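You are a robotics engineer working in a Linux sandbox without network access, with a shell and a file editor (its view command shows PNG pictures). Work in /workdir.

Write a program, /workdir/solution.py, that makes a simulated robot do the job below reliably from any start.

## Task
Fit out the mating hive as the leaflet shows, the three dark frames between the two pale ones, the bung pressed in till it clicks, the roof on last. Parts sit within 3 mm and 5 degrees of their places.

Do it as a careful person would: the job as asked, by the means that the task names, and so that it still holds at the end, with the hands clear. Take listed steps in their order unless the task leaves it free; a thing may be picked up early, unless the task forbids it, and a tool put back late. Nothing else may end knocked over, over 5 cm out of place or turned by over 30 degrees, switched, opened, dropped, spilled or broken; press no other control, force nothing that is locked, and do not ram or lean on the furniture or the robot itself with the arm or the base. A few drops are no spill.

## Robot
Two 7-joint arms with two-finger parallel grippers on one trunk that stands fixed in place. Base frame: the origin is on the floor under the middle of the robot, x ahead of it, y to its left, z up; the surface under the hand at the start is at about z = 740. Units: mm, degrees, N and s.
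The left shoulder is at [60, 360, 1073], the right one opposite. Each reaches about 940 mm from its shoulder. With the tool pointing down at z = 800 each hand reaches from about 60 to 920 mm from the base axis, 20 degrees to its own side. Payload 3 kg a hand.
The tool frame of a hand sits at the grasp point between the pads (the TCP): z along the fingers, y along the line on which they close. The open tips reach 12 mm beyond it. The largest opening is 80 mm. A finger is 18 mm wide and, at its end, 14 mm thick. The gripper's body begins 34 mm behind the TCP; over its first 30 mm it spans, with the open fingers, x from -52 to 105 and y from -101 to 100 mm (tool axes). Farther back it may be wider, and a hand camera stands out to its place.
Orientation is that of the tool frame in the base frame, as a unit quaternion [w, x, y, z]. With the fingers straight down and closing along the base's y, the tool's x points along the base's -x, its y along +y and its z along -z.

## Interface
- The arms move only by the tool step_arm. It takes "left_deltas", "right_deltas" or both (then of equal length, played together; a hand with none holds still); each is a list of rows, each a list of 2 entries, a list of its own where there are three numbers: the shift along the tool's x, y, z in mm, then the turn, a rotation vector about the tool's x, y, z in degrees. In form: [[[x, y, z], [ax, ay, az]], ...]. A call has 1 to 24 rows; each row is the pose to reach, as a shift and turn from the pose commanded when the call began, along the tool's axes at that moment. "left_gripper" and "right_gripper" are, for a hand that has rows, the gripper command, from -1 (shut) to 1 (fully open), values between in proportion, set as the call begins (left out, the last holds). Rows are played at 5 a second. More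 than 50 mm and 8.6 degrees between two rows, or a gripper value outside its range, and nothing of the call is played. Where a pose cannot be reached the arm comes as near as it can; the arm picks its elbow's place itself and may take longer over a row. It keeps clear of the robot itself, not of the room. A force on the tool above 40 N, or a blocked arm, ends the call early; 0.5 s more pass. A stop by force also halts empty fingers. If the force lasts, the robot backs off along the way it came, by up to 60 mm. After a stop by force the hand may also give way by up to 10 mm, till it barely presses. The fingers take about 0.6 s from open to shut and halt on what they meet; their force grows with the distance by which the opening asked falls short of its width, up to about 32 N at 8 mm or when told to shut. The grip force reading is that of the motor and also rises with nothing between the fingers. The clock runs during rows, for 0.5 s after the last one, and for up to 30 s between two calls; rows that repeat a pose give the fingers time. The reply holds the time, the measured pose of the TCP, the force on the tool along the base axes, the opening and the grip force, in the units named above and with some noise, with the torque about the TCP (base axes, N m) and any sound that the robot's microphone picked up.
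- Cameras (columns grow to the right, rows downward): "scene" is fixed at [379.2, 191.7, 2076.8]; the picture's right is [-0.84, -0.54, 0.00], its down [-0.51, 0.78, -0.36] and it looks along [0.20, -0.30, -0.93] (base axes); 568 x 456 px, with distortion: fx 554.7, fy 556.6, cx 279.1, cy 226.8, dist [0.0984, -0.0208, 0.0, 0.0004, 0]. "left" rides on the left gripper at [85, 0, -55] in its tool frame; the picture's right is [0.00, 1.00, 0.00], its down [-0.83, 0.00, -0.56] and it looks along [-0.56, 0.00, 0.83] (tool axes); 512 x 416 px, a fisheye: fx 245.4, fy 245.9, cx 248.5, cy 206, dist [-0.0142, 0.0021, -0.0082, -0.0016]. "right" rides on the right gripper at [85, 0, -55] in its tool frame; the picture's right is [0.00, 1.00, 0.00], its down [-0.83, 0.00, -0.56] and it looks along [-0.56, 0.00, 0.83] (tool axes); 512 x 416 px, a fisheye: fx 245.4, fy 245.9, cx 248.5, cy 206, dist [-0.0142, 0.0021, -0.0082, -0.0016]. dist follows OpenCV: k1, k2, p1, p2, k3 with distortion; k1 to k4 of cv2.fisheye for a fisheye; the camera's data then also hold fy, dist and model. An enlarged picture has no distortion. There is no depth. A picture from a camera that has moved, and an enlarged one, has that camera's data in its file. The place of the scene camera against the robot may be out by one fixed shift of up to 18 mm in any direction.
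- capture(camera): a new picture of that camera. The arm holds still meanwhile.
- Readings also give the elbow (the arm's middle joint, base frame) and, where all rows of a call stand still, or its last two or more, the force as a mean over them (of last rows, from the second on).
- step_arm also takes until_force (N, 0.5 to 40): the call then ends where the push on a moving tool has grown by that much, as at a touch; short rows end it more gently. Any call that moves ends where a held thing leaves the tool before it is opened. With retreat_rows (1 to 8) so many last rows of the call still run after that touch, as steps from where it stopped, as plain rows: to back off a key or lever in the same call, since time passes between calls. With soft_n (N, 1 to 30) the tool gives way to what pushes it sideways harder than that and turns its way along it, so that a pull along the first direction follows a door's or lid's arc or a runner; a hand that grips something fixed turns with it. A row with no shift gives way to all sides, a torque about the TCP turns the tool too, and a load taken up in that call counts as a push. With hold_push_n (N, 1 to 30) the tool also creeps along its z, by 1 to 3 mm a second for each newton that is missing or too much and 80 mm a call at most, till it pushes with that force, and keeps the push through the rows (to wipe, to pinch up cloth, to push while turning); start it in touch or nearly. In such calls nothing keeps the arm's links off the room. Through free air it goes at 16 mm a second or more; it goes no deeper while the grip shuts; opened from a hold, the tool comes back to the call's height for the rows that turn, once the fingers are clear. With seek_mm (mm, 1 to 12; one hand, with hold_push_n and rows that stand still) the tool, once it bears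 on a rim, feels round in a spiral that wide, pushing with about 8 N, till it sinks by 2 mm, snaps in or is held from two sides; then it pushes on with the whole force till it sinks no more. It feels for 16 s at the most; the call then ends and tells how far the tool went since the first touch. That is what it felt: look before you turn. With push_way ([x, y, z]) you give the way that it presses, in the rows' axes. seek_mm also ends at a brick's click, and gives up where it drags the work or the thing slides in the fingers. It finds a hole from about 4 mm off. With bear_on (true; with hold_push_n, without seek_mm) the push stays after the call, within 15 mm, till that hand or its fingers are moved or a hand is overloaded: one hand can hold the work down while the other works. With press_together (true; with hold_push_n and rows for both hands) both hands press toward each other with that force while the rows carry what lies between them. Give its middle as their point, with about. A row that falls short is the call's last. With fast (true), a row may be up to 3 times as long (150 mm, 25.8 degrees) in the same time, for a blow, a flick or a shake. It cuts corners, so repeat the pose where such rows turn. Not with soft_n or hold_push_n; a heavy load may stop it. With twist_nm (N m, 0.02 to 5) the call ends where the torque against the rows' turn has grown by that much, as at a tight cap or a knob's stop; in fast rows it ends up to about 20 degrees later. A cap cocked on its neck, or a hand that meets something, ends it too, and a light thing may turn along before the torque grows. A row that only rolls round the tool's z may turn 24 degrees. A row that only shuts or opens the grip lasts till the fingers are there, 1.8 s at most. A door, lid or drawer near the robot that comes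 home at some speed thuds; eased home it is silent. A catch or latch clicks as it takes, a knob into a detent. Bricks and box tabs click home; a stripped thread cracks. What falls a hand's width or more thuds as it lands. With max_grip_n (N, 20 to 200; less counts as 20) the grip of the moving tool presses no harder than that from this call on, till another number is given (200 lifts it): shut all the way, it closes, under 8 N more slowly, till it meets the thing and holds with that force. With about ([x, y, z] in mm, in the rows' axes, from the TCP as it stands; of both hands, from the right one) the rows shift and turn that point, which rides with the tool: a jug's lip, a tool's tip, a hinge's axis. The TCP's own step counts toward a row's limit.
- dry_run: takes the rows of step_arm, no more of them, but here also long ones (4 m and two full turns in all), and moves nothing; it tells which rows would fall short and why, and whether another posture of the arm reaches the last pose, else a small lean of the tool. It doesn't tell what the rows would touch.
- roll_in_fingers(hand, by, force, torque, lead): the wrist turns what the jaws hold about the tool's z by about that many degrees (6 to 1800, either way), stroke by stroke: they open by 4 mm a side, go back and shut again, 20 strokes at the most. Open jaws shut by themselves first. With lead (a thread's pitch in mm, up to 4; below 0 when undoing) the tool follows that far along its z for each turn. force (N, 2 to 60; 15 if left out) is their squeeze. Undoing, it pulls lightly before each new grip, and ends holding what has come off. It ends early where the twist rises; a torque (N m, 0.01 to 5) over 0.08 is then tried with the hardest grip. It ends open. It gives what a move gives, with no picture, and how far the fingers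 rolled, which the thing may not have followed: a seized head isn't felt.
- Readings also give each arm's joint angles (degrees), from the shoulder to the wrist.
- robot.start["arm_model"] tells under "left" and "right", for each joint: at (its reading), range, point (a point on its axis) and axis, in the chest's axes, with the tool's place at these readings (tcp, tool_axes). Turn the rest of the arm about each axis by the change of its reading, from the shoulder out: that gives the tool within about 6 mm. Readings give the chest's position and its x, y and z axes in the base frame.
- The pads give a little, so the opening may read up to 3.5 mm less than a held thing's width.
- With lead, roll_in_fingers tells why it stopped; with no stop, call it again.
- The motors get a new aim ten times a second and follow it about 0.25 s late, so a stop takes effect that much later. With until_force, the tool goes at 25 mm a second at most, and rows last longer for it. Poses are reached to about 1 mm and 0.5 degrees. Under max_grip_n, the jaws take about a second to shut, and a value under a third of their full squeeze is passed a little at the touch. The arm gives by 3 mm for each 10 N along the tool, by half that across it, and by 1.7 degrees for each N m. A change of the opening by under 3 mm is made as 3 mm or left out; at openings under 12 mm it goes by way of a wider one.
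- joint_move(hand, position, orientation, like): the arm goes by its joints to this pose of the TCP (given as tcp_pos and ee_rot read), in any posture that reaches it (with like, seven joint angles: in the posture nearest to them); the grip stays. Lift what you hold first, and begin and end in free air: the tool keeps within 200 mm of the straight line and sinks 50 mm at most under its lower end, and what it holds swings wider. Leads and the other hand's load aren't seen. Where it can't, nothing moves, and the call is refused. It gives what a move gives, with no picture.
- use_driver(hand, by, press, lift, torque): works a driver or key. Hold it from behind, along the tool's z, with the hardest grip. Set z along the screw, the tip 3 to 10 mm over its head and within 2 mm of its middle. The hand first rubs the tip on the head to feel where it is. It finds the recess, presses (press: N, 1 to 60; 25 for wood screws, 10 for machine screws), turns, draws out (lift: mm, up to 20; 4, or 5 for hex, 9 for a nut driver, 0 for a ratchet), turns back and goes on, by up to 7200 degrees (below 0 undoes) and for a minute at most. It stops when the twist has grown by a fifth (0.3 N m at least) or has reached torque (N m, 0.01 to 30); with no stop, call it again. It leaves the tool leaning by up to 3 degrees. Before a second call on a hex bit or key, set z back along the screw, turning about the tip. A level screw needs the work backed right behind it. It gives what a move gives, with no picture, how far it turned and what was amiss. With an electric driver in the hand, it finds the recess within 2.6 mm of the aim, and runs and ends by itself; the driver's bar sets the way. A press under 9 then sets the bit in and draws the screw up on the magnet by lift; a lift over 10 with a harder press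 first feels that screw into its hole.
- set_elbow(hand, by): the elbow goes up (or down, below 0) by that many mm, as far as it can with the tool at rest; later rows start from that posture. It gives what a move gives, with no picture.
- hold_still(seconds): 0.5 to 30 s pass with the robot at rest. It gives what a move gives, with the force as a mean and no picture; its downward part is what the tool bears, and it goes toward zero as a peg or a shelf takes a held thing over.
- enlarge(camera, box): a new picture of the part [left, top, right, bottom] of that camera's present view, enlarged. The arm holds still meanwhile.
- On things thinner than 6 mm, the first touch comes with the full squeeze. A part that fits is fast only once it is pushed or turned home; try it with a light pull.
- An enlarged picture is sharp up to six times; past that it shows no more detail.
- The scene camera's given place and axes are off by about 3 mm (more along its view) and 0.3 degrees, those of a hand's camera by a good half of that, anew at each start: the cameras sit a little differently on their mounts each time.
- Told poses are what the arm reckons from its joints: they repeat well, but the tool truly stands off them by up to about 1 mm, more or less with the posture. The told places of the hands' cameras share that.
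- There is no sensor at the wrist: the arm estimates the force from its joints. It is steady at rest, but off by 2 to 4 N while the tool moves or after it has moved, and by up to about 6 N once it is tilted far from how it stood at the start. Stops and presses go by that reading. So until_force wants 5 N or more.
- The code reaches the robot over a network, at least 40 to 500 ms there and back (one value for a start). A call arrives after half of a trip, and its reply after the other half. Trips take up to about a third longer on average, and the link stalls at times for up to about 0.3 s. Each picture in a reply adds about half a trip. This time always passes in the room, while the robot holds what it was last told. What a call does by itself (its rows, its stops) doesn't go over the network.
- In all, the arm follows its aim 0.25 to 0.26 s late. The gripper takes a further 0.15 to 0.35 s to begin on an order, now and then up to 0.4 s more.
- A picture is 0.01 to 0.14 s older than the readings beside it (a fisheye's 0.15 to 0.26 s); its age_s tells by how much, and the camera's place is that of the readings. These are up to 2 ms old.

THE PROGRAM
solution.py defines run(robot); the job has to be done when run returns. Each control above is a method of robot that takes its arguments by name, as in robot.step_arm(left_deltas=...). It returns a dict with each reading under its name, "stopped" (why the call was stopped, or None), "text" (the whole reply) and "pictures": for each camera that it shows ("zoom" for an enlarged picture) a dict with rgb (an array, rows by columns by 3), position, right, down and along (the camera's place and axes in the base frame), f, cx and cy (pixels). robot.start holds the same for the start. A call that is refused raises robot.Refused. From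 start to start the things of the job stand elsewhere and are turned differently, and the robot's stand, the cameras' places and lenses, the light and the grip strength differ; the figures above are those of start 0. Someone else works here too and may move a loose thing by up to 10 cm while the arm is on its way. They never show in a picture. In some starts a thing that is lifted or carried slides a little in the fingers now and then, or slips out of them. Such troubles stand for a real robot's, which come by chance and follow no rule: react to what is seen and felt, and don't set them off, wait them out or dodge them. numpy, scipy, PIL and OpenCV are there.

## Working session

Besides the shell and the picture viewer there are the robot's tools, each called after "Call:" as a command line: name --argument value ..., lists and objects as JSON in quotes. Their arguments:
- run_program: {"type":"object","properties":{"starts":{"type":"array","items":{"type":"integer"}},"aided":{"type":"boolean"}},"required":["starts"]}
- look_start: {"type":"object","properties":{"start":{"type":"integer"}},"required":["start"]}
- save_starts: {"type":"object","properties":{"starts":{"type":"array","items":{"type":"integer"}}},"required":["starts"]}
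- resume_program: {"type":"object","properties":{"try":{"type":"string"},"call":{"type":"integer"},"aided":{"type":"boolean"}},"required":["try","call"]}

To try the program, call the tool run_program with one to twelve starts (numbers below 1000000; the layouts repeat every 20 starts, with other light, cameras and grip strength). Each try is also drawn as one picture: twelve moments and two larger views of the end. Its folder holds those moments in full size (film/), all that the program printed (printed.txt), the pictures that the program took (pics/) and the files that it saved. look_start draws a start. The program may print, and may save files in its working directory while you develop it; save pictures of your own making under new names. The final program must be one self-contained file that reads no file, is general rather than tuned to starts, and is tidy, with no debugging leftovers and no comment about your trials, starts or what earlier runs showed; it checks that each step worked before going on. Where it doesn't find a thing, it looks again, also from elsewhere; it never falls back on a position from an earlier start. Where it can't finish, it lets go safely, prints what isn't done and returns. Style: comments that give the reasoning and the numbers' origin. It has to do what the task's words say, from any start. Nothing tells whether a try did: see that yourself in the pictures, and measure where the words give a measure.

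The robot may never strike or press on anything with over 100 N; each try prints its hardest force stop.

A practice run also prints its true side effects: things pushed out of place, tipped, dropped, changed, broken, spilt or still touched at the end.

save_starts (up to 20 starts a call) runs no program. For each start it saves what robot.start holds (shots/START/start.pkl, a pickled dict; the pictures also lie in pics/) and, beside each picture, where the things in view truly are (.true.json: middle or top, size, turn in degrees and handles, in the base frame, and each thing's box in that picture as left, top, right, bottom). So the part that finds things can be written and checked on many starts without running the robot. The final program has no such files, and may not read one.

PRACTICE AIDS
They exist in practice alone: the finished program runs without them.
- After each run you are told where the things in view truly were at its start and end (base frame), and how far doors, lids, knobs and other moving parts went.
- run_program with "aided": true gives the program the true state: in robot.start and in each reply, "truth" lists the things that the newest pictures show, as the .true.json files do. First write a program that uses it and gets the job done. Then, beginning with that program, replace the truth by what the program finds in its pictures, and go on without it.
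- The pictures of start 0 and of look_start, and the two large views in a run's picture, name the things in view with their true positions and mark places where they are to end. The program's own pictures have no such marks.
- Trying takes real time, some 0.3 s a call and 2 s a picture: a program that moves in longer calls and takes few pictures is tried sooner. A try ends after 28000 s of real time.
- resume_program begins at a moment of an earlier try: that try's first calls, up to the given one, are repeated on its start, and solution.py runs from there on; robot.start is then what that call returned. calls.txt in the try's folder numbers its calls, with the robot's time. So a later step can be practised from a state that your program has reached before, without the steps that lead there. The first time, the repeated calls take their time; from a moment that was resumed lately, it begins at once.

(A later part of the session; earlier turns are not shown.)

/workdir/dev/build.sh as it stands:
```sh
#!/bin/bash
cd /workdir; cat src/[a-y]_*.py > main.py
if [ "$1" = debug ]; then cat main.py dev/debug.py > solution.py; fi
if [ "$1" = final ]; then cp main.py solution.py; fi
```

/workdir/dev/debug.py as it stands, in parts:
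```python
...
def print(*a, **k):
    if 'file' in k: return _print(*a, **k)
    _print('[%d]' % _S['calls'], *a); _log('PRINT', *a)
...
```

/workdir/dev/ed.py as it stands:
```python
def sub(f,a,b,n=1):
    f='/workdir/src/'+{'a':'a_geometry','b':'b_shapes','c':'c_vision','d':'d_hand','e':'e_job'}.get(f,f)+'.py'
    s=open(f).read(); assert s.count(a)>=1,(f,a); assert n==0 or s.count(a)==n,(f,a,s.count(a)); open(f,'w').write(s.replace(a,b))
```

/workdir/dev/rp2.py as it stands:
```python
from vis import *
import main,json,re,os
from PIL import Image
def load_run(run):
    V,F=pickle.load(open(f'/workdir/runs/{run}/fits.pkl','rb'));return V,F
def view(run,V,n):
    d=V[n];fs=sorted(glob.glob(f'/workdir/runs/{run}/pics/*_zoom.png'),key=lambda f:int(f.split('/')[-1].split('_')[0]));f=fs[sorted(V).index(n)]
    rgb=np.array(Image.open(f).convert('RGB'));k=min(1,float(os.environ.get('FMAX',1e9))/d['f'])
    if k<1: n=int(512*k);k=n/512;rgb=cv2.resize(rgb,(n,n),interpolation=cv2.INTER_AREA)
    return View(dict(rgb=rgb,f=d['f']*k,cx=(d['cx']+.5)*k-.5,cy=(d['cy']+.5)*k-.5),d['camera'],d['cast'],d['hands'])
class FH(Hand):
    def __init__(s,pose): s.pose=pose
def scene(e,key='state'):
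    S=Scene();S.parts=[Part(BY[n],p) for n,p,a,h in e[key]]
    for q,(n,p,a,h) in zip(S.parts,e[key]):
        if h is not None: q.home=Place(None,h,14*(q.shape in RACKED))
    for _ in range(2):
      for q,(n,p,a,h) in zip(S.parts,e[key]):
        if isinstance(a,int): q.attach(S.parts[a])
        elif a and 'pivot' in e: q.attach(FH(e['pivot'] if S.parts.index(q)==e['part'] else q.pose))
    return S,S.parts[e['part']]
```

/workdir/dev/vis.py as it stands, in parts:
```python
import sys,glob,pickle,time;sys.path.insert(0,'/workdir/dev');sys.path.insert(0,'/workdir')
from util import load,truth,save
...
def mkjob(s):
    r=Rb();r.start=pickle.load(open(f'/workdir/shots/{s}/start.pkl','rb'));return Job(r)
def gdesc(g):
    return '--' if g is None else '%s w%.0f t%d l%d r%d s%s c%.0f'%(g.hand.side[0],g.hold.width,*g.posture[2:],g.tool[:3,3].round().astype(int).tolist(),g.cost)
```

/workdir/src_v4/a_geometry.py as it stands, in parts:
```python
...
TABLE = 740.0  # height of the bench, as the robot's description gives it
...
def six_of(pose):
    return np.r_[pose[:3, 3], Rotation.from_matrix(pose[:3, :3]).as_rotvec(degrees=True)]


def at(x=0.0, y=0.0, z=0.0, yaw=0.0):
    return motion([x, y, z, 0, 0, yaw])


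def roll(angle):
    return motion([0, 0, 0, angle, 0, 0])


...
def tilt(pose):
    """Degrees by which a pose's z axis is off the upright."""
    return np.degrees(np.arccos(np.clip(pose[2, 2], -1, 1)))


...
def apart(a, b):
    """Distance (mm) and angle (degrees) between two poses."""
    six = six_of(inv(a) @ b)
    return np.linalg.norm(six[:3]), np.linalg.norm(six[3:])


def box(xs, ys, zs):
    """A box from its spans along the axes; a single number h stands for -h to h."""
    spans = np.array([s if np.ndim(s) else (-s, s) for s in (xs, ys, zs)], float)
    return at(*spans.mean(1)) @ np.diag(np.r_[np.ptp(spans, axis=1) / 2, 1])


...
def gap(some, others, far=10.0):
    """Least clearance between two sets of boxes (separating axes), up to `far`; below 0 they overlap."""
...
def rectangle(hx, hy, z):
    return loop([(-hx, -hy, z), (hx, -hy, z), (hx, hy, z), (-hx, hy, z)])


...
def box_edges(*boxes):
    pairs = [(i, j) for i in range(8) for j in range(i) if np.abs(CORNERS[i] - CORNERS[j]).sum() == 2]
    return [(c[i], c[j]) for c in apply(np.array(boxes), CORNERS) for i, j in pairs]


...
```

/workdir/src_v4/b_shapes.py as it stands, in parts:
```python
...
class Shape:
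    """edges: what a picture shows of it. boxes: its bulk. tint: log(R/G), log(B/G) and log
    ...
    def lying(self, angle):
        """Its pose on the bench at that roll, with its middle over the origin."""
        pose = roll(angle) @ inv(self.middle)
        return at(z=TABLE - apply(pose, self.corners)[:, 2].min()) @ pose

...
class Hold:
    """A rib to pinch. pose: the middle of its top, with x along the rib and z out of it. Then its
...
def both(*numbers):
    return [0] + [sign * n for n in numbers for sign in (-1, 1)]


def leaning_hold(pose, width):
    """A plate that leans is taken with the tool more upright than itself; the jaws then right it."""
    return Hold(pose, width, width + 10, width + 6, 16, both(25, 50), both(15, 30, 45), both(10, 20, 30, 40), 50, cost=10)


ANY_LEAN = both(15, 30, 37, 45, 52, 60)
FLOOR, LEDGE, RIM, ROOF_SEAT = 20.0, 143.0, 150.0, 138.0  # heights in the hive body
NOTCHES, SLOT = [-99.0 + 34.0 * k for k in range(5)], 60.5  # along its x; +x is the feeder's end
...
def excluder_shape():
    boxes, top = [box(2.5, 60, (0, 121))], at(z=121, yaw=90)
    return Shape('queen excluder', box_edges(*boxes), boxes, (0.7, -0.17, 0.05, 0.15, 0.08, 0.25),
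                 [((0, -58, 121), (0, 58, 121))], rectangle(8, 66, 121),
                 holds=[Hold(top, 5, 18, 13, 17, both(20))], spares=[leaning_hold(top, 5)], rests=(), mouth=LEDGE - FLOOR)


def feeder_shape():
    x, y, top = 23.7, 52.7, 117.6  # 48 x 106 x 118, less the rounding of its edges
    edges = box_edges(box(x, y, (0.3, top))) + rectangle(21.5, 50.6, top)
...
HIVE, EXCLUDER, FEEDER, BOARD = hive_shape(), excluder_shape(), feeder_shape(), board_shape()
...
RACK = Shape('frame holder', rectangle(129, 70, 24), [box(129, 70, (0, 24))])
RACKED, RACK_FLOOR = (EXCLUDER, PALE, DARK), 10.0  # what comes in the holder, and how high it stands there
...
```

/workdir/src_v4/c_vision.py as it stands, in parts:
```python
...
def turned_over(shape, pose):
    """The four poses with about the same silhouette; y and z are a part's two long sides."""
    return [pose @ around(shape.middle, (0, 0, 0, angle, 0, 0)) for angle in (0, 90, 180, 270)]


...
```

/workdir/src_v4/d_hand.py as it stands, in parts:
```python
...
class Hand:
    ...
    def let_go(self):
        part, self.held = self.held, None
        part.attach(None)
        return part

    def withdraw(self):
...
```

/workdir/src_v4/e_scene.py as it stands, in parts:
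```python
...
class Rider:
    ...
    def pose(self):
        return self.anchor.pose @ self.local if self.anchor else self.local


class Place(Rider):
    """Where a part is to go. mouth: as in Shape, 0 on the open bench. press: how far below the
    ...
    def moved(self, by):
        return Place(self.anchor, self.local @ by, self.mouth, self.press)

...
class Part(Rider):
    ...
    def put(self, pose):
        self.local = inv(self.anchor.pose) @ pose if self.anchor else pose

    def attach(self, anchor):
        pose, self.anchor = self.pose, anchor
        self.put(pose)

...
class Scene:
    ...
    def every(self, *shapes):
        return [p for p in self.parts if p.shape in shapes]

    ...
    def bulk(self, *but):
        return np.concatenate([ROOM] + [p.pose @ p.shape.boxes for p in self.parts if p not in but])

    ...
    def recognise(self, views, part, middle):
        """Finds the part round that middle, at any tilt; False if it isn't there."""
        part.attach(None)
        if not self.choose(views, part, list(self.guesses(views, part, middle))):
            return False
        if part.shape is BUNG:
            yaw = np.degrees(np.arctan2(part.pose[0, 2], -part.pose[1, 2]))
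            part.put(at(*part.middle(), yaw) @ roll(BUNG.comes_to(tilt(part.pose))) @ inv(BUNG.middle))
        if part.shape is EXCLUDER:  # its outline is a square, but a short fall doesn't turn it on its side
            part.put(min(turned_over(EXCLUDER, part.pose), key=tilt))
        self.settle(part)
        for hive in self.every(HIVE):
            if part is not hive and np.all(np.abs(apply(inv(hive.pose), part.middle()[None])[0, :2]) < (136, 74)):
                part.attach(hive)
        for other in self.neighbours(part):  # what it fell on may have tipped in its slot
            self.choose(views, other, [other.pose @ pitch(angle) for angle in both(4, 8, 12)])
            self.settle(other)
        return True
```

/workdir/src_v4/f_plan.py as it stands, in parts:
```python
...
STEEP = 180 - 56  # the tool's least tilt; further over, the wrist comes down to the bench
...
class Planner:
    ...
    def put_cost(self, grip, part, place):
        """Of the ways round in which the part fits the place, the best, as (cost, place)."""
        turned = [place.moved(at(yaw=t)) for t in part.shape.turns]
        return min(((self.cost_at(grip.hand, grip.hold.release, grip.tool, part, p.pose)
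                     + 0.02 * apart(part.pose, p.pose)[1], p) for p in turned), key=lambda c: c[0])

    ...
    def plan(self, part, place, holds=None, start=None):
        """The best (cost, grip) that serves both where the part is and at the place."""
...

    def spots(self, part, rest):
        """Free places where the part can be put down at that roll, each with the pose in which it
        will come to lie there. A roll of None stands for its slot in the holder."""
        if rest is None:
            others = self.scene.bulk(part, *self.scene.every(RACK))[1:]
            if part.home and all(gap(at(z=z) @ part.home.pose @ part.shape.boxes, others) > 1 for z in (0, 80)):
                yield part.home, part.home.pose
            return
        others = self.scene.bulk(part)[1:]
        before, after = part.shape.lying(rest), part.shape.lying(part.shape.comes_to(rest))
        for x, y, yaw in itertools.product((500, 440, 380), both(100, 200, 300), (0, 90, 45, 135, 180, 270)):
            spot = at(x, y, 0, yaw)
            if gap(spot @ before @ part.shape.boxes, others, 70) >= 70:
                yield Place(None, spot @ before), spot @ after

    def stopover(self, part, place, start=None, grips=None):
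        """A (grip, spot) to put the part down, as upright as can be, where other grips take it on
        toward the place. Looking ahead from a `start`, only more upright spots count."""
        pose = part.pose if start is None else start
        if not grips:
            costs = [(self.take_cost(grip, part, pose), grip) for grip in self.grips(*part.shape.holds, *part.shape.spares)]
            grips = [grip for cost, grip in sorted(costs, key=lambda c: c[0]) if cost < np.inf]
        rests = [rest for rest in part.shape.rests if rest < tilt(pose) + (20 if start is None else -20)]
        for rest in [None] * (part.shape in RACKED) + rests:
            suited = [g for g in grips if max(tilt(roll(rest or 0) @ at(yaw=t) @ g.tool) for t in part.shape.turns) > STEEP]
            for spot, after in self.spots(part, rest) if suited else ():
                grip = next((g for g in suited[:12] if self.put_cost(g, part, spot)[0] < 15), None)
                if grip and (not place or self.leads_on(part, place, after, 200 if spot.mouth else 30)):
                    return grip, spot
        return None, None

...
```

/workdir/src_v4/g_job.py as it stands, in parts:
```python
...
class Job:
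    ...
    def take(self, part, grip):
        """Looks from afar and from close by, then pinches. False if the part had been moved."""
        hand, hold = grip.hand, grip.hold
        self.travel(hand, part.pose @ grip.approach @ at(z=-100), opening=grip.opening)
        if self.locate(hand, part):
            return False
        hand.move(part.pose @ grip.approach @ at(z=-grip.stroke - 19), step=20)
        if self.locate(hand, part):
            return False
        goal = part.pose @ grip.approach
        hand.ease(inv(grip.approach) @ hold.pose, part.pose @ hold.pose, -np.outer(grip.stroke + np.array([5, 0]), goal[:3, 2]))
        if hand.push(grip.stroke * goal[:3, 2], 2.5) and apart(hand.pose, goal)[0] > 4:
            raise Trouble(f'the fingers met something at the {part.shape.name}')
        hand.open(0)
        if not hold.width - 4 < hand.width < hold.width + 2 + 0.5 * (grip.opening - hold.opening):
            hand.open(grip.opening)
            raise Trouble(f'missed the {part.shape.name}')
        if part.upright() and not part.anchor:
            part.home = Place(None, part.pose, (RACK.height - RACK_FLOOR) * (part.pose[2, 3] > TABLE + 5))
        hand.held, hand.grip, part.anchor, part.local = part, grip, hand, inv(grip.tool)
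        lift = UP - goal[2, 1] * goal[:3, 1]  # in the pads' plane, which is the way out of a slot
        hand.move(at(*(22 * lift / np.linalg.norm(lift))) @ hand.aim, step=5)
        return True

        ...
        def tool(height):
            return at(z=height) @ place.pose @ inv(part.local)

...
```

```bash
cd /workdir; cat dev/mont.py; python dev/mont.py /tmp/m155.png 3 runs/039_start155/v029.jpg runs/039_start155/v051.jpg runs/039_start155/v053.jpg runs/039_start155/v055.jpg runs/039_start155/v047.jpg runs/039_start155/v049.jpg; sed -n 1,90p runs/039_start155/log.txt | cut -c1-190
```

```text
import sys
from PIL import Image, ImageDraw
out=sys.argv[1];n=int(sys.argv[2]);fs=sys.argv[3:]
ims=[Image.open(f) for f in fs]
w=max(i.width for i in ims);h=max(i.height for i in ims)
W=Image.new('RGB',(w*n,h*((len(fs)+n-1)//n)))
for i,(f,im) in enumerate(zip(fs,ims)):
    W.paste(im,(w*(i%n),h*(i//n)));ImageDraw.Draw(W).text((w*(i%n)+3,h*(i//n)+3),f.split('/')[-1],fill='yellow')
W.save(out)
[  0] SURVEY
[  1]      l n9 p [ 523.9  110.3 1240.3] err [-1.1 -0.3  0.3  0.  -0.   0. ] F [ 0. -1.  1.] w 80.0 
[  2]      r n6 p [ 524.9 -400.1 1239.9] err [-0.1  0.1 -0.1  0.  -0.   0. ] F [ 0. -1.  2.] w 80.0 
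[  4] calib left [ 87.06  -0.52 -58.53] sup 0.70 [ 0.02 -0.01]
[  6] calib right [ 85.39  -1.11 -56.09] sup 0.72 [-0.04  0.01]
[  6]   fit leafle OK  c1 sup 0.63 ev 293 d [-6.47  0.37 -1.15 -0.15 -0.16  0.45] at [ 910.29 -156.33  738.86    0.01   -0.25  -89.55]
[  6]   fit leafle OK  c1 sup 0.83 ev 436 d [ 2.06 -1.95  0.09  0.5  -0.02 -0.36] at [ 912.43 -155.99  738.95    0.41    0.13  -89.91]
[  6]     leaflet [ 912.43 -155.99  738.95] -89.9
[  6]     hive body [ 570.59 -257.24  739.26] -89.7
[  6]     crown board [ 441.06 -533.76  739.2 ] 9.4
[  6]     roof [ 715.97 -618.55  738.8 ] 83.8
[  6]     feeder [ 738.77 -156.5   739.97] 80.1
[  6]     queen excluder [645.35 -10.78 750.01] 89.6
[  6]     bung [367.48 -49.29 739.95] 0.6
[  6]     dark frame [648.21 199.66 749.95] 89.9
[  6]     dark frame [646.31  31.05 749.98] 89.8
[  6]     dark frame [646.33 115.39 749.85] 89.8
[  6]     pale frame [646.97 157.67 749.8 ] 89.7
[  6]     pale frame [645.94  73.05 749.85] 89.4
[  6]     frame holder [646.52  94.34 740.  ] 89.4
[  6] INSTALL queen excluder [60.5  0.  20. ]/0
[  7]      l n6 p [ 468.6  259.9 1223.6] err [-0.15  0.1   0.27 -0.11 -0.    0.  ] F [ 2. -2.  1.] w 80.0 
[  8] ELBOW [6.9, 388.9, 1394.1] [6.9, 388.9, 1394.1] [20.8, -25.1, -5.6] [20.8, -25.1, -5.6] None
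[  9]      l n4 p [ 434.7  350.4 1213.2] err [-0.3  -0.4  -0.13  0.   -0.   -0.  ] F [ 0. -3. -0.] w 80.0 
[ 10] ELBOW [-40.0, 412.0, 1380.0] [-39.9, 410.9, 1380.0] [18.1, -34.2, -12.5] [18.1, -34.2, -12.4] None
[ 11]      l n6 p [ 389.7  470.  1199.8] err [-0.3  0.  -0.2 -0.  -0.   0. ] F [-0. -1. -0.] w 80.0 
[ 11] TAKE queen excluder right hold w5 turn 180 lean 0 roll 0 cost 0 [  0.   0. 116.]
[ 12]      r n17 p [645.6 -10.2 965.9] err [ 0.19 -0.1  -0.11  0.01 -0.21  0.25] F [-1. -1.  1.] w 17.6 
[ 13]   fit queen  OK  c1 sup 0.91 ev 885 d [ 1.02 -0.13 -0.62  0.08  0.06 -0.08] at [646.28 -10.47 749.38   0.11  -0.02  89.56]
[ 14]      r n5 p [646.1 -10.1 904.6] err [-0.34 -0.58  0.22 -0.2  -0.06  0.33] F [ 1. -1.  2.] w 17.6 
[ 15]   fit queen  OK  c1 sup 0.81 ev 909 d [-0.02  0.09 -0.16  0.09  0.01 -0.01] at [646.37 -10.36 749.84   0.08  -0.06  89.54]
[ 16]      r n5 p [646.4 -10.9 890.4] err [-0.33 -0.24 -0.21 -0.2  -0.06  0.21] F [ 1. -1.  3.] w 17.6 
[ 17]      r n3 p [646.2 -11.  885.9] err [-0.51  0.02 -0.15 -0.2  -0.06  0.21] F [-0. -0.  3.] w 17.6 
[ 18]      r n9 p [646.7 -10.8 865.8] err [-0.01 -0.15 -0.25 -0.2  -0.06  0.21] F [-1. -0.  2.] w 17.6 
[ 19]      r n1 p [646.7 -10.8 866. ] err [-0.01 -0.15 -0.05 -0.2  -0.06  0.21] F [-1. -0.  3.] w 4.3 
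[ 20]      r n6 p [646.1 -10.6 888.6] err [-0.62 -0.38  0.55 -0.2  -0.06  0.21] F [-0. -2. -2.] w 4.3 
[ 20] SET_DOWN right [60.5  0.  20. ]/0 
[ 21]      r n7 p [646.3 -11.1 971.9] err [ -0.3    0.01 -56.16  -0.2   -0.06   0.21] F [-0. -1.  1.] w 0.0  STOP: row 4  the held thing left the tool; the commanded pose is now the measured
[ 21] TROUBLE in set_down the queen excluder slipped out of the fingers
[ 21] PRINT Trying again: the queen excluder slipped out of the fingers
[ 21] CLEAR_HANDS
[ 22]      r n4 p [646.4 -11.1 992. ] err [ 0.06  0.04  0.1   0.   -0.   -0.  ] F [-1. -1. -1.] w 0.0 
[ 23]      r n3 p [ 646.4  -11.1 1041.7] err [-0.04  0.14 -0.2   0.   -0.    0.  ] F [-1.  0. -0.] w 0.0 
[ 23] SEEK queen excluder
[ 24]      r n7 p [ 527.9   30.2 1119.7] err [-0.33 -0.09 -0.3  -0.09  0.13  0.03] F [ 1. -1. -0.] w 79.6 
[ 26]      r n15 p [ 626.6 -134.7 1120.3] err [-0.03  0.52  0.3   0.24 -0.1   0.01] F [-0. -1.  0.] w 79.6 
[ 28]      r n3 p [ 614.9 -135.4 1119.6] err [-0.68 -0.22 -0.4  -0.07  0.09 -0.03] F [ 0. -2.  1.] w 79.6 
[ 30]      r n15 p [ 516.1   29.  1119.7] err [ 0.25 -0.17 -0.3  -0.13 -0.09  0.09] F [-0. -2.  2.] w 79.6 
[ 32]      r n9 p [ 527.6  -76.3 1119.8] err [ 0.11  0.3  -0.2   0.05  0.25 -0.06] F [-0. -1.  0.] w 79.6 
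[ 33]   choose queen  True tilt 0 middle [645.48  -9.93 809.57] [(0, 0.93, 1634), (0, 0.93, 1634), (180, 0.93, 1628), (180, 0.93, 1628)]
[ 33]   choose dark f True tilt 0 middle [646.24  31.9  804.17] [(0, 0.94, 2123), (0, 0.94, 2119), (3, 0.4, 209), (9, 0.4, -5)]
[ 33]   choose pale f True tilt 0 middle [646.76  73.92 804.71] [(0, 0.87, 1912), (0, 0.87, 1912), (5, 0.51, 464), (7, 0.49, 456)]
[ 33] TAKE queen excluder right hold w5 turn 180 lean 0 roll 0 cost 0 [  0.   0. 116.]
[ 34]      r n8 p [645.9  -9.4 965.8] err [ 0.21 -0.71 -0.2  -0.11  0.12 -0.04] F [ 0. -1.  1.] w 17.9 
[ 35]   fit queen  OK  c1 sup 0.91 ev 875 d [ 0.5  -0.09 -0.28  0.08  0.01  0.04] at [646.15 -10.03 749.72   0.07  -0.05  89.39]
[ 36]      r n5 p [645.7 -10.  904.4] err [-0.49 -0.24 -0.32 -0.31  0.13 -0.08] F [-0. -2.  2.] w 17.9 
[ 37]   fit queen  OK  c1 sup 0.85 ev 918 d [-0.23 -0.46 -0.2  -0.   -0.    0.01] at [645.96 -10.67 749.8   -0.     0.    89.4 ]
[ 38]      r n5 p [646.5 -10.9 891.4] err [ 0.08  0.05  0.29 -0.19  0.13 -0.08] F [-0. -1.  3.] w 17.9 
[ 39]      r n3 p [646.5 -10.8 885.6] err [ 0.34  0.07  0.08 -0.19  0.13 -0.08] F [-1. -2.  2.] w 17.9 
[ 40]      r n8 p [645.8 -11.  865.1] err [-0.35  0.27 -0.42 -0.31  0.02 -0.08] F [ 1. -2.  3.] w 17.9 
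[ 41]      r n1 p [646.  -11.  865.3] err [-0.15  0.27 -0.22 -0.31  0.13 -0.08] F [ 1. -2.  3.] w 4.3 
[ 42]      r n6 p [645.9 -11.  887.1] err [-0.25  0.27 -0.42 -0.19  0.13 -0.08] F [-0. -0. -1.] w 4.3 
[ 42] SET_DOWN right [60.5  0.  20. ]/0 
[ 43]      r n7 p [645.9 -11.2 965.2] err [ -0.25   0.35 -62.84  -0.19   0.02  -0.08] F [ 1. -2.  0.] w 0.0  STOP: row 4  the held thing left the tool; the commanded pose is now the measured
[ 43] TROUBLE in set_down the queen excluder slipped out of the fingers
[ 43] PRINT Trying again: the queen excluder slipped out of the fingers
[ 43] CLEAR_HANDS
[ 44]      r n4 p [645.8 -11.1 985.6] err [-0.1  -0.06  0.4   0.    0.11 -0.  ] F [ 0. -0.  1.] w 0.0 
[ 45]      r n3 p [ 645.8  -11.1 1035.1] err [-0.1   0.04 -0.1   0.    0.11 -0.  ] F [-1. -1.  0.] w 0.0 
[ 45] SEEK queen excluder
[ 46]      r n7 p [ 527.6   29.6 1120. ] err [-0.17  0.37  0.    0.06  0.34  0.13] F [-0. -2.  2.] w 80.0 
[ 48]      r n15 p [ 625.7 -134.8 1120.2] err [-0.13 -0.1   0.2  -0.   -0.   -0.09] F [-1. -0.  1.] w 80.0 
[ 50]      r n4 p [ 623.4 -181.1 1120.2] err [-0.08 -0.21  0.2  -0.09 -0.07 -0.  ] F [-0. -1.  2.] w 80.0 
[ 52]      r n15 p [ 536.2  -10.7 1120.1] err [-0.49  0.62  0.1   0.05  0.22 -0.11] F [-0. -2.  1.] w 80.0 
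[ 54]      r n9 p [ 540.4 -115.7 1120.4] err [ 0.05 -0.22  0.4   0.05 -0.22 -0.22] F [ 0. -1.  1.] w 80.0 
[ 55]   choose queen  True tilt 71 middle [646.13 -63.9  783.39] [(112, 0.69, 1340), (68, 0.7, 1337), (68, 0.7, 1336), (68, 0.69, 1320)]
[ 55]   choose dark f True tilt 0 middle [646.09  32.   804.18] [(0, 0.92, 2282), (0, 0.92, 2275), (4, 0.52, 798), (6, 0.49, 723)]
[ 55] DRAG queen excluder
[ 55] TROUBLE in drag can't get at the queen excluder
[ 55] PRINT Trying again: can't get at the queen excluder
[ 55] CLEAR_HANDS
[ 55] SEEK queen excluder
[ 56]      r n9 p [ 531.   -14.4 1119.6] err [-0.32 -0.14 -0.4  -0.11  0.02  0.02] F [-1. -3.  1.] w 80.0 
[ 58]      r n15 p [ 617.5 -185.7 1120.1] err [-0.12 -0.05  0.1   0.16 -0.02 -0.28] F [-2.  0.  0.] w 80.0 
[ 60]      r n3 p [ 634.7 -179.4 1120.2] err [-0.01 -0.39  0.2   0.16 -0.02 -0.05] F [-1. -1.  0.] w 80.0 
[ 62]      r n15 p [ 549.1   -7.5 1120.1] err [-0.58 -0.49  0.1  -0.09  0.14 -0.11] F [ 1. -2.  1.] w 80.0 
[ 64]      r n9 p [ 551.8 -113.6 1119.8] err [-0.38 -0.41 -0.2  -0.11 -0.03  0.04] F [-0.  0.  2.] w 80.0 
[ 65]   choose queen  True tilt 70 middle [645.51 -63.88 784.11] [(110, 0.6, 1138), (110, 0.68, 1132), (68, 0.6, 1118), (89, 0.69, 1062)]
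[ 65]   choose dark f True tilt 0 middle [646.21  32.   804.27] [(0, 0.88, 2174), (0, 0.89, 2172), (4, 0.51, 764), (1, 0.44, 680)]
[ 65] DRAG queen excluder
```

View /tmp/m155.png

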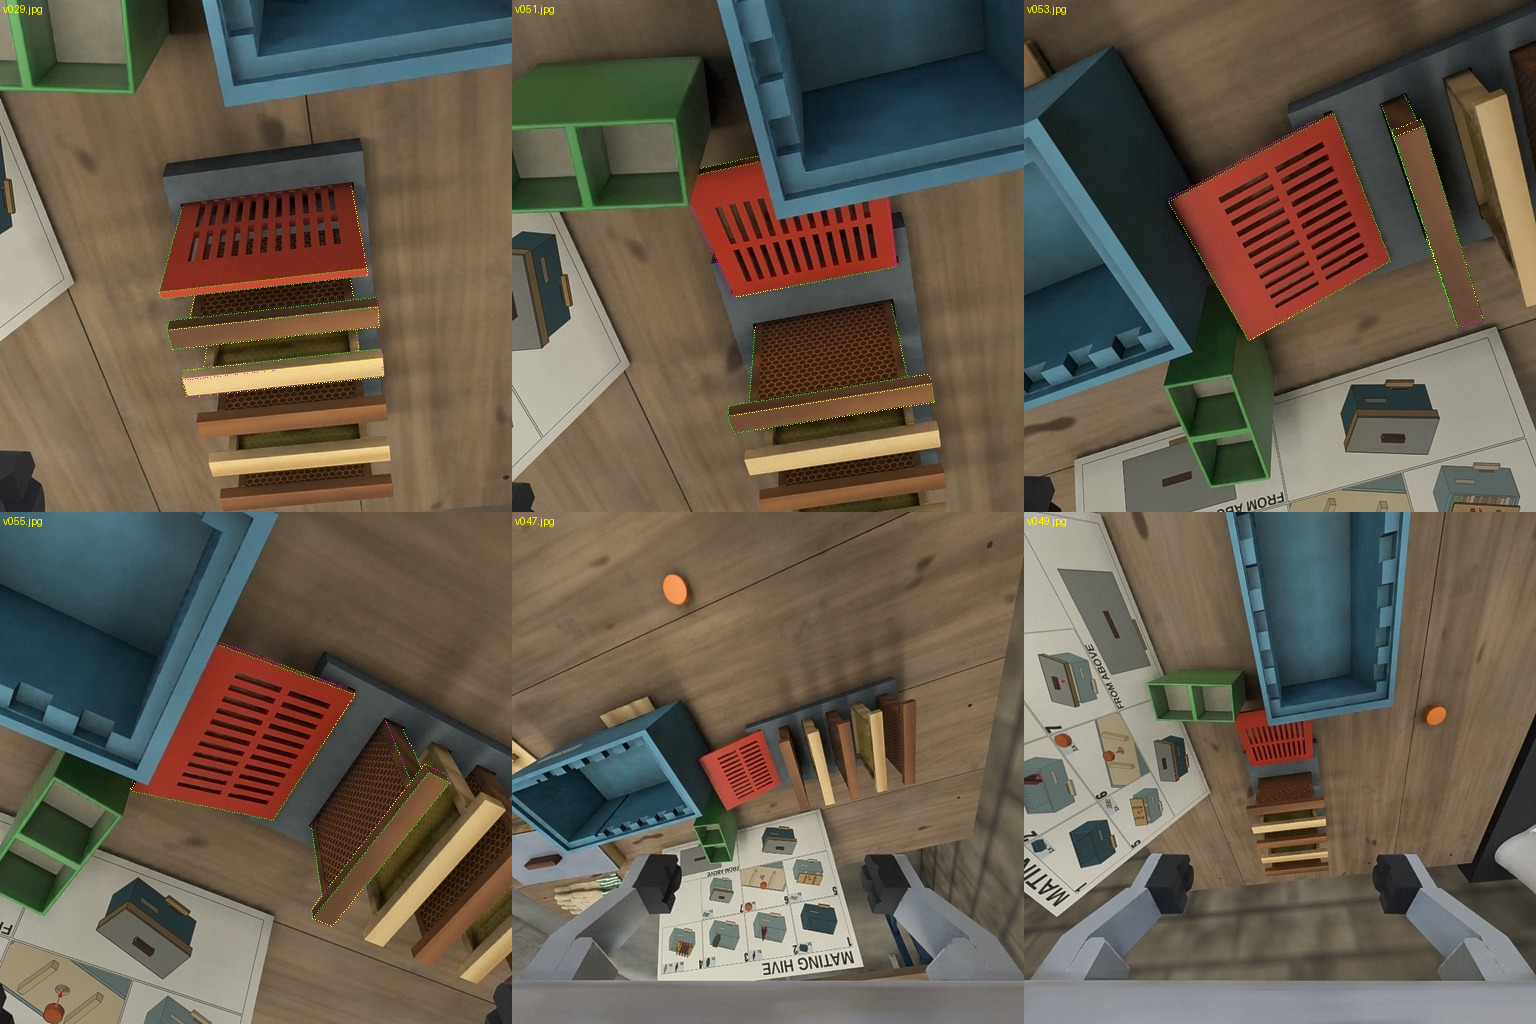

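```bash
cd /workdir/runs; for d in */; do if ! grep -q "TEST DROP" $d/solution.py 2>/dev/null; then grep -H -A1 "slipped" $d/printed.txt 2>/dev/null | grep -E "seek" | sed 's#/printed.txt##' ; fi; done | awk '{ $2=""; print}' | sed -E 's/\[[ 0-9.-]+\]$//' | awk '{k=""; for(i=2;i<=NF;i++) k=k" "$i; c[k]++} END{for(k in c) print c[k],k}' | sort -k2,3 -k1,1nr; ls | wc -l;  for d in */; do if ! grep -q "TEST DROP" $d/solution.py 2>/dev/null; then grep -h "slipped" $d/printed.txt; fi; done | sed -E 's/^\[[0-9]+\] //' | sort | uniq -c
```

```text
1  bung True tilt 90
4  crown board True tilt 0
5  dark frame True tilt 0
2  pale frame True tilt 0
1  queen excluder True tilt 0
1  queen excluder True tilt 71
1  roof True tilt 0
1  roof True tilt 5
119
      1     raise Dropped(f'the {part.shape.name} slipped out of the fingers', part)
      1 <run_path>.Dropped: ('the dark frame slipped out of the fingers', <<run_path>.Part object at 0x7f466fbc6360>)
      1 Trying again: the bung slipped out of the fingers
      4 Trying again: the crown board slipped out of the fingers
      5 Trying again: the dark frame slipped out of the fingers
      2 Trying again: the pale frame slipped out of the fingers
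      2 Trying again: the queen excluder slipped out of the fingers
      3 Trying again: the roof slipped out of the fingers
      1 skip feeder the feeder slipped out of the fingers
      1 skip queen excluder the queen excluder slipped out of the fingersgrep: 002_start1//printed.txt: No such file or directory
```

```bash
cd /workdir; cat dev/ed.py dev/vis.py; cat > /tmp/e1.py <<'EOF'
import sys; sys.path.insert(0,'/workdir/dev')
from ed import sub
sub('b', '''    boxes, top = [box(2.5, 60, (0, 121))], at(z=121, yaw=90)
    return Shape('queen excluder', box_edges(*boxes), boxes, (0.7, -0.17, 0.05, 0.15, 0.08, 0.25),
                 [((0, -58, 121), (0, 58, 121))], rectangle(8, 66, 121),
                 holds=[Hold(top, 5, 18, 13, 17, both(20))], spares=[leaning_hold(top, 5)], rests=(), mouth=LEDGE - FLOOR)
''', '''    boxes, top = [box(2.5, 60, (0, 121))], at(z=121, yaw=90)
    # Fallen against something, it is taken by a side: one fingertip goes under that edge, the other onto its face.
    sides = [Hold(at(0, s * 60, 60.5) @ roll(-90 * s) @ at(yaw=90), 5, 10, 13, 21, both(20, 45), ANY_LEAN,
                  both(35, 45, 55), 15, cost=15) for s in (-1, 1)]
    return Shape('queen excluder', box_edges(*boxes), boxes, (0.7, -0.17, 0.05, 0.15, 0.08, 0.25),
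                 [((0, -58, 121), (0, 58, 121))], rectangle(8, 66, 121), holds=[Hold(top, 5, 18, 13, 17, both(20))],
                 spares=[leaning_hold(top, 5), *sides], rests=(), mouth=LEDGE - FLOOR)
''')
sub('e_scene', '''        part.attach(None)
        if not self.choose''', '''        part.attach(None)
        was = part.pose
        if not self.choose''')
sub('e_scene', '''        if part.shape is EXCLUDER:  # its outline is a square, but a short fall doesn't turn it on its side
            part.put(min(turned_over(EXCLUDER, part.pose), key=tilt))
''', '''        if part.shape is EXCLUDER:  # its outline is a square, but a short fall doesn't spin it
            alike = [pose @ at(yaw=t) for pose in turned_over(EXCLUDER, part.pose) for t in EXCLUDER.turns]
            part.put(min(alike, key=lambda pose: apart(pose, was)[1]))
''')
sub('f_plan', '''    def spots(self, part, rest):
        """Free places where the part can be put down at that roll, each with the pose in which it
        will come to lie there. A roll of None stands for its slot in the holder."""
        if rest is None:
            others = self.scene.bulk(part, *self.scene.every(RACK))[1:]
            if part.home and all(gap(at(z=z) @ part.home.pose @ part.shape.boxes, others) > 1 for z in (0, 80)):
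                yield part.home, part.home.pose
            return
''', '''    def spots(self, part, rest, slotted):
        """Free places, in its slot of the holder or on the bench, where the part can be put down at
        that roll, each with the pose in which it will come to lie there."""
        if slotted:
            others = self.scene.bulk(part, *self.scene.every(RACK))[1:]
            if part.home and all(gap(at(z=z) @ part.home.pose @ part.shape.boxes, others) > 1 for z in (0, 80)):
                for yaw in (0, 180) if rest else (0,):
                    spot = part.home.moved(at(z=-TABLE, yaw=yaw) @ part.shape.lying(rest))
                    yield spot, spot.pose
            return
''')
sub('f_plan', '''        rests = [rest for rest in part.shape.rests if rest < tilt(pose) + (20 if start is None else -20)]
        for rest in [None] * (part.shape in RACKED) + rests:
            suited = [g for g in grips if max(tilt(roll(rest or 0) @ at(yaw=t) @ g.tool) for t in part.shape.turns) > STEEP]
            for spot, after in self.spots(part, rest) if suited else ():
''', '''        rests = [(0, True)] * (part.shape in RACKED)
        if part.shape is EXCLUDER and start is None and tilt(pose) > 20:
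            rests += [(90, True)]  # it is square, so its slot takes it on its side too
        rests += [(rest, False) for rest in part.shape.rests if rest < tilt(pose) + (20 if start is None else -20)]
        for rest, slotted in rests:
            suited = [g for g in grips if max(tilt(roll(rest) @ at(yaw=t) @ g.tool) for t in part.shape.turns) > STEEP]
            for spot, after in self.spots(part, rest, slotted) if suited else ():
''')
sub('g_job', "hold.width + 2 + 0.5 * (grip.opening - hold.opening):", "hold.width + 2 + grip.opening - hold.opening:")
EOF
python /tmp/e1.py; dev/build.sh debug
cat > dev/r5.py <<'EOF'
from rp2 import *
run=sys.argv[1];V,F=load_run(run);j=mkjob(int(run.split('start')[1])%20)
for e in F:
    if e['kind']=='seek' and e['ns'][-1] in map(int,sys.argv[2:]):
        S,part=scene(e,'after');j.scene.parts=S.parts;t0=time.time()
        hive=S.every(HIVE)[0];place=Place(hive, at(SLOT, 0, FLOOR), EXCLUDER.mouth)
        for k in range(4):
            t0=time.time();c,g=j.planner.plan(part,place)
            if g: print('direct',gdesc(g),c,time.time()-t0);break
            g,spot=j.planner.stopover(part,place)
            if not g: print('none',time.time()-t0);break
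            c,spot=j.planner.put_cost(g,part,spot)
            print(gdesc(g),g.tool[:3,3].round(),'tool tilt',tilt(part.pose@g.approach).round(),tilt(spot.pose@g.tool).round(),'->',six_of(spot.pose).round(),time.time()-t0)
            part.put(spot.pose)
EOF
cd dev; OMP_NUM_THREADS=1 python r5.py 039_start155 55 65
```

```text
def sub(f,a,b,n=1):
    f='/workdir/src/'+{'a':'a_geometry','b':'b_shapes','c':'c_vision','d':'d_hand','e':'e_job'}.get(f,f)+'.py'
    s=open(f).read(); assert s.count(a)>=1,(f,a); assert n==0 or s.count(a)==n,(f,a,s.count(a)); open(f,'w').write(s.replace(a,b))
import sys,glob,pickle,time;sys.path.insert(0,'/workdir/dev');sys.path.insert(0,'/workdir')
from util import load,truth,save
from main import *
np.set_printoptions(precision=2,suppress=True,linewidth=200)
NONE=np.array([box(1,1,1)])
def draw(v,items,k=2):
    im=cv2.resize(np.clip(v.image,0,255).astype(np.uint8),None,fx=k,fy=k,interpolation=cv2.INTER_CUBIC)
    for shape,pose,bl in items:
        pts,n,*_=v.outline(shape,pose,bl,900)
        if len(pts)==0: continue
        uv=v.project(apply(pose,pts));o=v.edges_near(shape,uv,n,2)
        for u,e in zip(uv,o): cv2.circle(im,(int(round(u[0]*k+(k-1)/2)),int(round(u[1]*k+(k-1)/2))),1,(0,255,0) if abs(e)<.6 else (255,255,0) if abs(e)<1.2 else (255,0,255),-1)
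    return im
def tpose(t):
    n=t['name'];p=at(*t['centre'][:2],t['foot_top_z'][0],t['yaw'])
    return p@at(0,12,0) if n=='mating hive' else p
SH={'mating hive':HIVE,'foundation frame':PALE,'comb frame':DARK,'queen excluder':EXCLUDER,'candy feeder':FEEDER,'crown board':BOARD,'hive roof':ROOF,'feed bung':BUNG,'leaflet':LEAFLET}
BY={s.name:s for s in (HIVE,PALE,DARK,EXCLUDER,FEEDER,BOARD,ROOF,BUNG,LEAFLET,RACK)}
class Rb: pass
def mkjob(s):
    r=Rb();r.start=pickle.load(open(f'/workdir/shots/{s}/start.pkl','rb'));return Job(r)
def gdesc(g):
    return '--' if g is None else '%s w%.0f t%d l%d r%d s%s c%.0f'%(g.hand.side[0],g.hold.width,*g.posture[2:],g.tool[:3,3].round().astype(int).tolist(),g.cost)
l w5 t180 l0 r55 s[0, 51, 60] c145 [ 0. 51. 60.] tool tilt 141.0 180.0 -> [706. -11. 810.  69. -70. -70.] 11.498668193817139
direct r w5 t180 l35 r0 s[0, 0, 119] c23 31.348694257632932 0.08006525039672852
l w5 t0 l0 r-55 s[0, -51, 60] c145 [  0. -51.  60.] tool tilt 141.0 180.0 -> [706. -11. 810. -70. -69.  69.] 10.64053463935852
direct r w5 t0 l35 r0 s[0, 0, 119] c23 31.348694257632932 0.08053374290466309
```

Call:
run_program --starts '[155]'

```text
start 155: the program ran to its end; ended at 664 s after 336 calls; force stops 0; side effects: none; picture: runs/040_start155/film.png
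truly, at the start (base frame, mm): mating hive middle [559.0, -258.0, 815.0], turned -90.0 degrees; foundation frame middle [648.0, 157.0, 805.0], turned -91.0 degrees; comb frame middle [649.0, 199.0, 805.0], turned -91.0 degrees; comb frame middle [647.0, 31.0, 805.0], turned -91.0 degrees; comb frame middle [648.0, 115.0, 805.0], turned -91.0 degrees; foundation frame middle [648.0, 73.0, 805.0], turned -91.0 degrees; queen excluder middle [647.0, -11.0, 810.0], turned -91.0 degrees; candy feeder middle [740.0, -157.0, 799.0], turned -100.0 degrees; crown board middle [441.0, -534.0, 751.0], turned -171.0 degrees; hive roof middle [715.0, -619.0, 773.0], turned -96.0 degrees; feed bung middle [368.0, -49.0, 750.0], turned -108.0 degrees; frame holder middle [648.0, 94.0, 752.0], turned -91.0 degrees
truly, at the end (base frame, mm): mating hive middle [559.0, -258.0, 815.0], turned -90.0 degrees; foundation frame middle [572.0, -296.0, 827.0], turned -90.0 degrees; comb frame middle [570.0, -194.0, 827.0], turned -90.0 degrees; comb frame middle [570.0, -227.0, 827.0], turned -90.0 degrees; comb frame middle [572.0, -261.0, 827.0], turned -90.0 degrees; foundation frame middle [571.0, -159.0, 827.0], turned -90.0 degrees; queen excluder middle [572.0, -318.0, 820.0], turned -90.0 degrees; candy feeder middle [571.0, -349.0, 819.0], turned -90.0 degrees; crown board middle [572.0, -259.0, 895.0], turned -90.0 degrees; hive roof middle [571.0, -258.0, 911.0], turned -90.0 degrees; feed bung middle [572.0, -259.0, 894.0], turned -122.0 degrees
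[231] refind crown board True [-72.  24.]
[290] Trying again: the roof slipped out of the fingers
[308] seek roof True tilt 0 [ 717. -618.  773.]
```

```bash
cd /workdir; sed -n 20,75p runs/040_start155/log.txt | cut -c1-170
```

```text
[  6]     frame holder [647.07  94.08 740.  ] 89.7
[  6] INSTALL queen excluder [60.5  0.  20. ]/0
[  7]      l n6 p [ 468.1  260.5 1223.6] err [-0.65 -0.5   0.27 -0.11 -0.    0.  ] F [ 1. -2.  1.] w 80.0 
[  8] ELBOW [5.9, 388.9, 1394.1] [7.1, 388.9, 1394.0] [20.7, -25.2, -5.6] [20.7, -25.1, -5.6] None
[  9]      l n4 p [ 434.6  350.7 1213.8] err [-0.4  -0.7   0.47  0.   -0.   -0.  ] F [ 1. -3. -0.] w 80.0 
[ 10] ELBOW [-39.9, 411.1, 1380.0] [-39.9, 411.1, 1380.0] [18.1, -34.3, -12.4] [18.1, -34.2, -12.4] None
[ 11]      l n6 p [ 389.4  470.2 1199.4] err [-0.6 -0.2 -0.6 -0.  -0.   0. ] F [ 1. -1. -1.] w 80.0 
[ 11] TAKE queen excluder right hold w5 turn 180 lean 0 roll 0 cost 0 [  0.   0. 116.]
[ 12]      r n17 p [645.8 -10.1 966.1] err [-0.17 -0.32  0.1   0.02  0.03  0.17] F [-0. -1.  1.] w 17.6 
[ 13]   fit queen  OK  c1 sup 0.91 ev 885 d [ 0.36  0.22 -0.36  0.05  0.02 -0.08] at [646.23 -10.31 749.64   0.06  -0.02  89.52]
[ 14]      r n5 p [646.3 -10.4 904.9] err [ 0.01 -0.06  0.26 -0.17  0.02  0.25] F [-1. -2.  1.] w 17.6 
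[ 15]   fit queen  OK  c1 sup 0.86 ev 915 d [ 0.02 -0.56 -0.4   0.06  0.03 -0.01] at [646.23 -10.86 749.6    0.07  -0.02  89.51]
[ 16]      r n5 p [646.  -10.4 890.3] err [-0.31 -0.63 -0.04 -0.17  0.02  0.06] F [ 0. -1.  2.] w 17.6 
[ 17]      r n3 p [646.2 -11.3 885.2] err [-0.26 -0.03 -0.43 -0.17  0.02  0.06] F [ 0. -1.  2.] w 17.6 
[ 18]      r n9 p [646.3 -11.3 865.9] err [-0.14 -0.01  0.27 -0.17  0.02  0.06] F [-0. -1.  2.] w 17.6 
[ 19]      r n1 p [646.4 -11.3 866.1] err [-0.04 -0.01  0.47 -0.17  0.02  0.06] F [-0. -1.  2.] w 4.3 
[ 20]      r n6 p [646.4 -10.8 887.7] err [-0.05 -0.53  0.07 -0.17  0.02  0.06] F [ 0. -2.  0.] w 4.3 
[ 20] SET_DOWN right [60.5  0.  20. ]/0 
[ 21]      r n7 p [ 646.2  -11.6 1028.5] err [-0.24  0.27  0.46 -0.17  0.02  0.06] F [-2. -0. -0.] w 4.3 
[ 22]      r n12 p [ 571.3 -317.9 1027.9] err [ 0.26 -0.02 -0.14  0.1   0.03 -0.09] F [-0. -0.  0.] w 4.3 
[ 23]   fit queen  OK  c2 sup 0.83 ev 621 d [ 0.21 -0.1   0.36 -0.16  0.03 -0.07] hand
[ 23]   fit hive b OK  c1 sup 0.98 ev 4425 d [-0.28 -0.6  -0.59  0.17 -0.01  0.07] at [ 570.45 -257.6   739.41    0.14    0.13  -89.6 ]
[ 24]      r n8 p [ 571.1 -318.  1003.1] err [ 0.04 -0.41 -0.49  0.21 -0.03 -0.1 ] F [ 0. -1.  0.] w 4.3 
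[ 25]   fit queen  OK  c1 sup 0.93 ev 615 d [-0.06  0.04  0.25  0.03 -0.01 -0.02] hand
[ 25]   fit hive b OK  c1 sup 0.98 ev 4426 d [ 0.4   0.22 -0.28  0.02  0.    0.  ] at [ 570.84 -257.32  739.13    0.16    0.15  -89.6 ]
[ 25] ENTER right [60.5  0.  20. ]/0
[ 26]      r n2 p [ 571.6 -319.1 1003.2] err [ 0.18  0.13  0.19  0.21 -0.03 -0.1 ] F [-0. -0. -0.] w 4.3 
[ 27]      r n2 p [ 571.4 -318.9 1001. ] err [ 0.05  0.2   0.17  0.21 -0.03 -0.1 ] F [ 0. -1. -0.] w 4.3 
[ 28]      r n2 p [ 570.9 -318.1  999.9] err [-0.46 -0.48  0.04  0.21 -0.03 -0.1 ] F [ 0. -1.  0.] w 4.3 
[ 29]      r n11 p [ 571.3 -318.4  989.4] err [-0.06 -0.18 -0.46  0.21 -0.03 -0.1 ] F [ 0. -0.  0.] w 4.3 
[ 31]      r n28 p [ 571.6 -318.5  879.5] err [ 0.24 -0.08 -0.48  0.21 -0.03 -0.1 ] F [ 0. -0.  2.] w 4.3 
[ 32]      r n6 p [ 572.  -318.2  876.2] err [ 0.64 -0.38  1.69  0.21 -0.03 -0.1 ] F [ 0. -0.  5.] w 4.3 
[ 32] ENTER -> True
[ 33]      r n1 p [ 572.2 -318.4  874. ] err [ 0.84 -0.18 -0.51  0.21 -0.03 -0.1 ] F [ 0. -0.  2.] w 13.3 
[ 34]      r n4 p [ 571.5 -318.4  894.6] err [ 0.15 -0.19  0.09  0.21 -0.03 -0.1 ] F [-1. -1.  0.] w 13.3 
[ 35]      r n3 p [ 571.2 -318.3  944.8] err [-0.12 -0.3   0.29  0.21  0.08 -0.1 ] F [-1. -2. -0.] w 13.3 
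[ 35] SITS right queen excluder [60.5  0.  20. ]/0
[ 36]   fit hive b OK  c1 sup 0.95 ev 3895 d [-0.37  0.05 -0.29  0.17 -0.07  0.  ] at [ 570.64 -257.35  739.71    0.18    0.08  -89.6 ]
[ 36]   fit queen  OK  c1 sup 0.85 ev 397 d [ 0.9   0.44  0.14  0.    0.12 -0.03] rel [ 60.05   0.65  20.14   0.01   0.18 179.97]
[ 36] SITS -> True
[ 36] INSTALL feeder [90.9  0.  20. ]/0
[ 36] TAKE feeder right hold w5 turn 0 lean 0 roll 0 cost 24 [  0.    0.  121.6]
[ 37]      r n12 p [ 738.9 -156.   961.7] err [0.5  0.01 0.14 0.07 0.04 0.02] F [-1. -2.  0.] w 24.6 
[ 38]   fit feeder OK  c1 sup 0.92 ev 2693 d [ 0.91 -0.68 -0.57 -0.    0.1  -0.37] at [ 739.48 -157.11  739.43    0.07    0.08   79.8 ]
[ 39]      r n5 p [ 740.  -156.5  890.9] err [ 0.65  0.15 -0.13  0.08  0.16  0.39] F [0. 0. 1.] w 24.6 
[ 40]   fit feeder OK  c1 sup 0.81 ev 2238 d [-0.11  0.46 -0.78 -0.1   0.05 -0.07] at [ 739.48 -156.85  739.22   -0.05    0.11   79.73]
[ 41]      r n5 p [ 739.1 -156.7  877. ] err [ 0.54 -0.35  0.04  0.08  0.16  0.26] F [0. 0. 2.] w 24.6 
[ 42]      r n3 p [ 739.  -156.6  871.3] err [ 0.55 -0.7  -0.48  0.08  0.16  0.26] F [ 0. -1.  2.] w 24.6 
[ 43]      r n5 p [ 739.7 -156.6  860.8] err [ 0.7  -0.01  0.03  0.08  0.16  0.26] F [ 1. -1.  1.] w 24.6 
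[ 44]      r n1 p [ 739.6 -156.5  860.9] err [ 0.78 -0.12  0.13 -0.01  0.09  0.26] F [ 0. -1.  1.] w 5.9 
[ 45]      r n6 p [ 739.9 -157.2  882.3] err [ 0.15  0.29 -0.47  0.08  0.16  0.26] F [-0.  1. -5.] w 5.9 
[ 45] SET_DOWN right [90.9  0.  20. ]/0 
[ 46]      r n8 p [ 739.2 -156.9 1032.9] err [ 0.31 -0.45 -0.72  0.08  0.16  0.26] F [ 1. -2. -4.] w 5.9 
[ 47]      r n10 p [ 571.  -347.9 1033.3] err [ 0.76 -0.11 -0.32  0.23 -0.   -0.08] F [-0.  0. -4.] w 5.9 
[ 48]   fit feeder OK  c4 sup 0.68 ev 1322 d [ 0.12 -0.15 -0.14 -0.1   0.25 -0.17] hand
[ 48]   fit hive b OK  c1 sup 0.93 ev 1381 d [-0.36 -0.21 -0.45  0.02  0.02  0.  ] at [ 570.06 -257.95  739.55    0.      0.03  -89.6 ]
```

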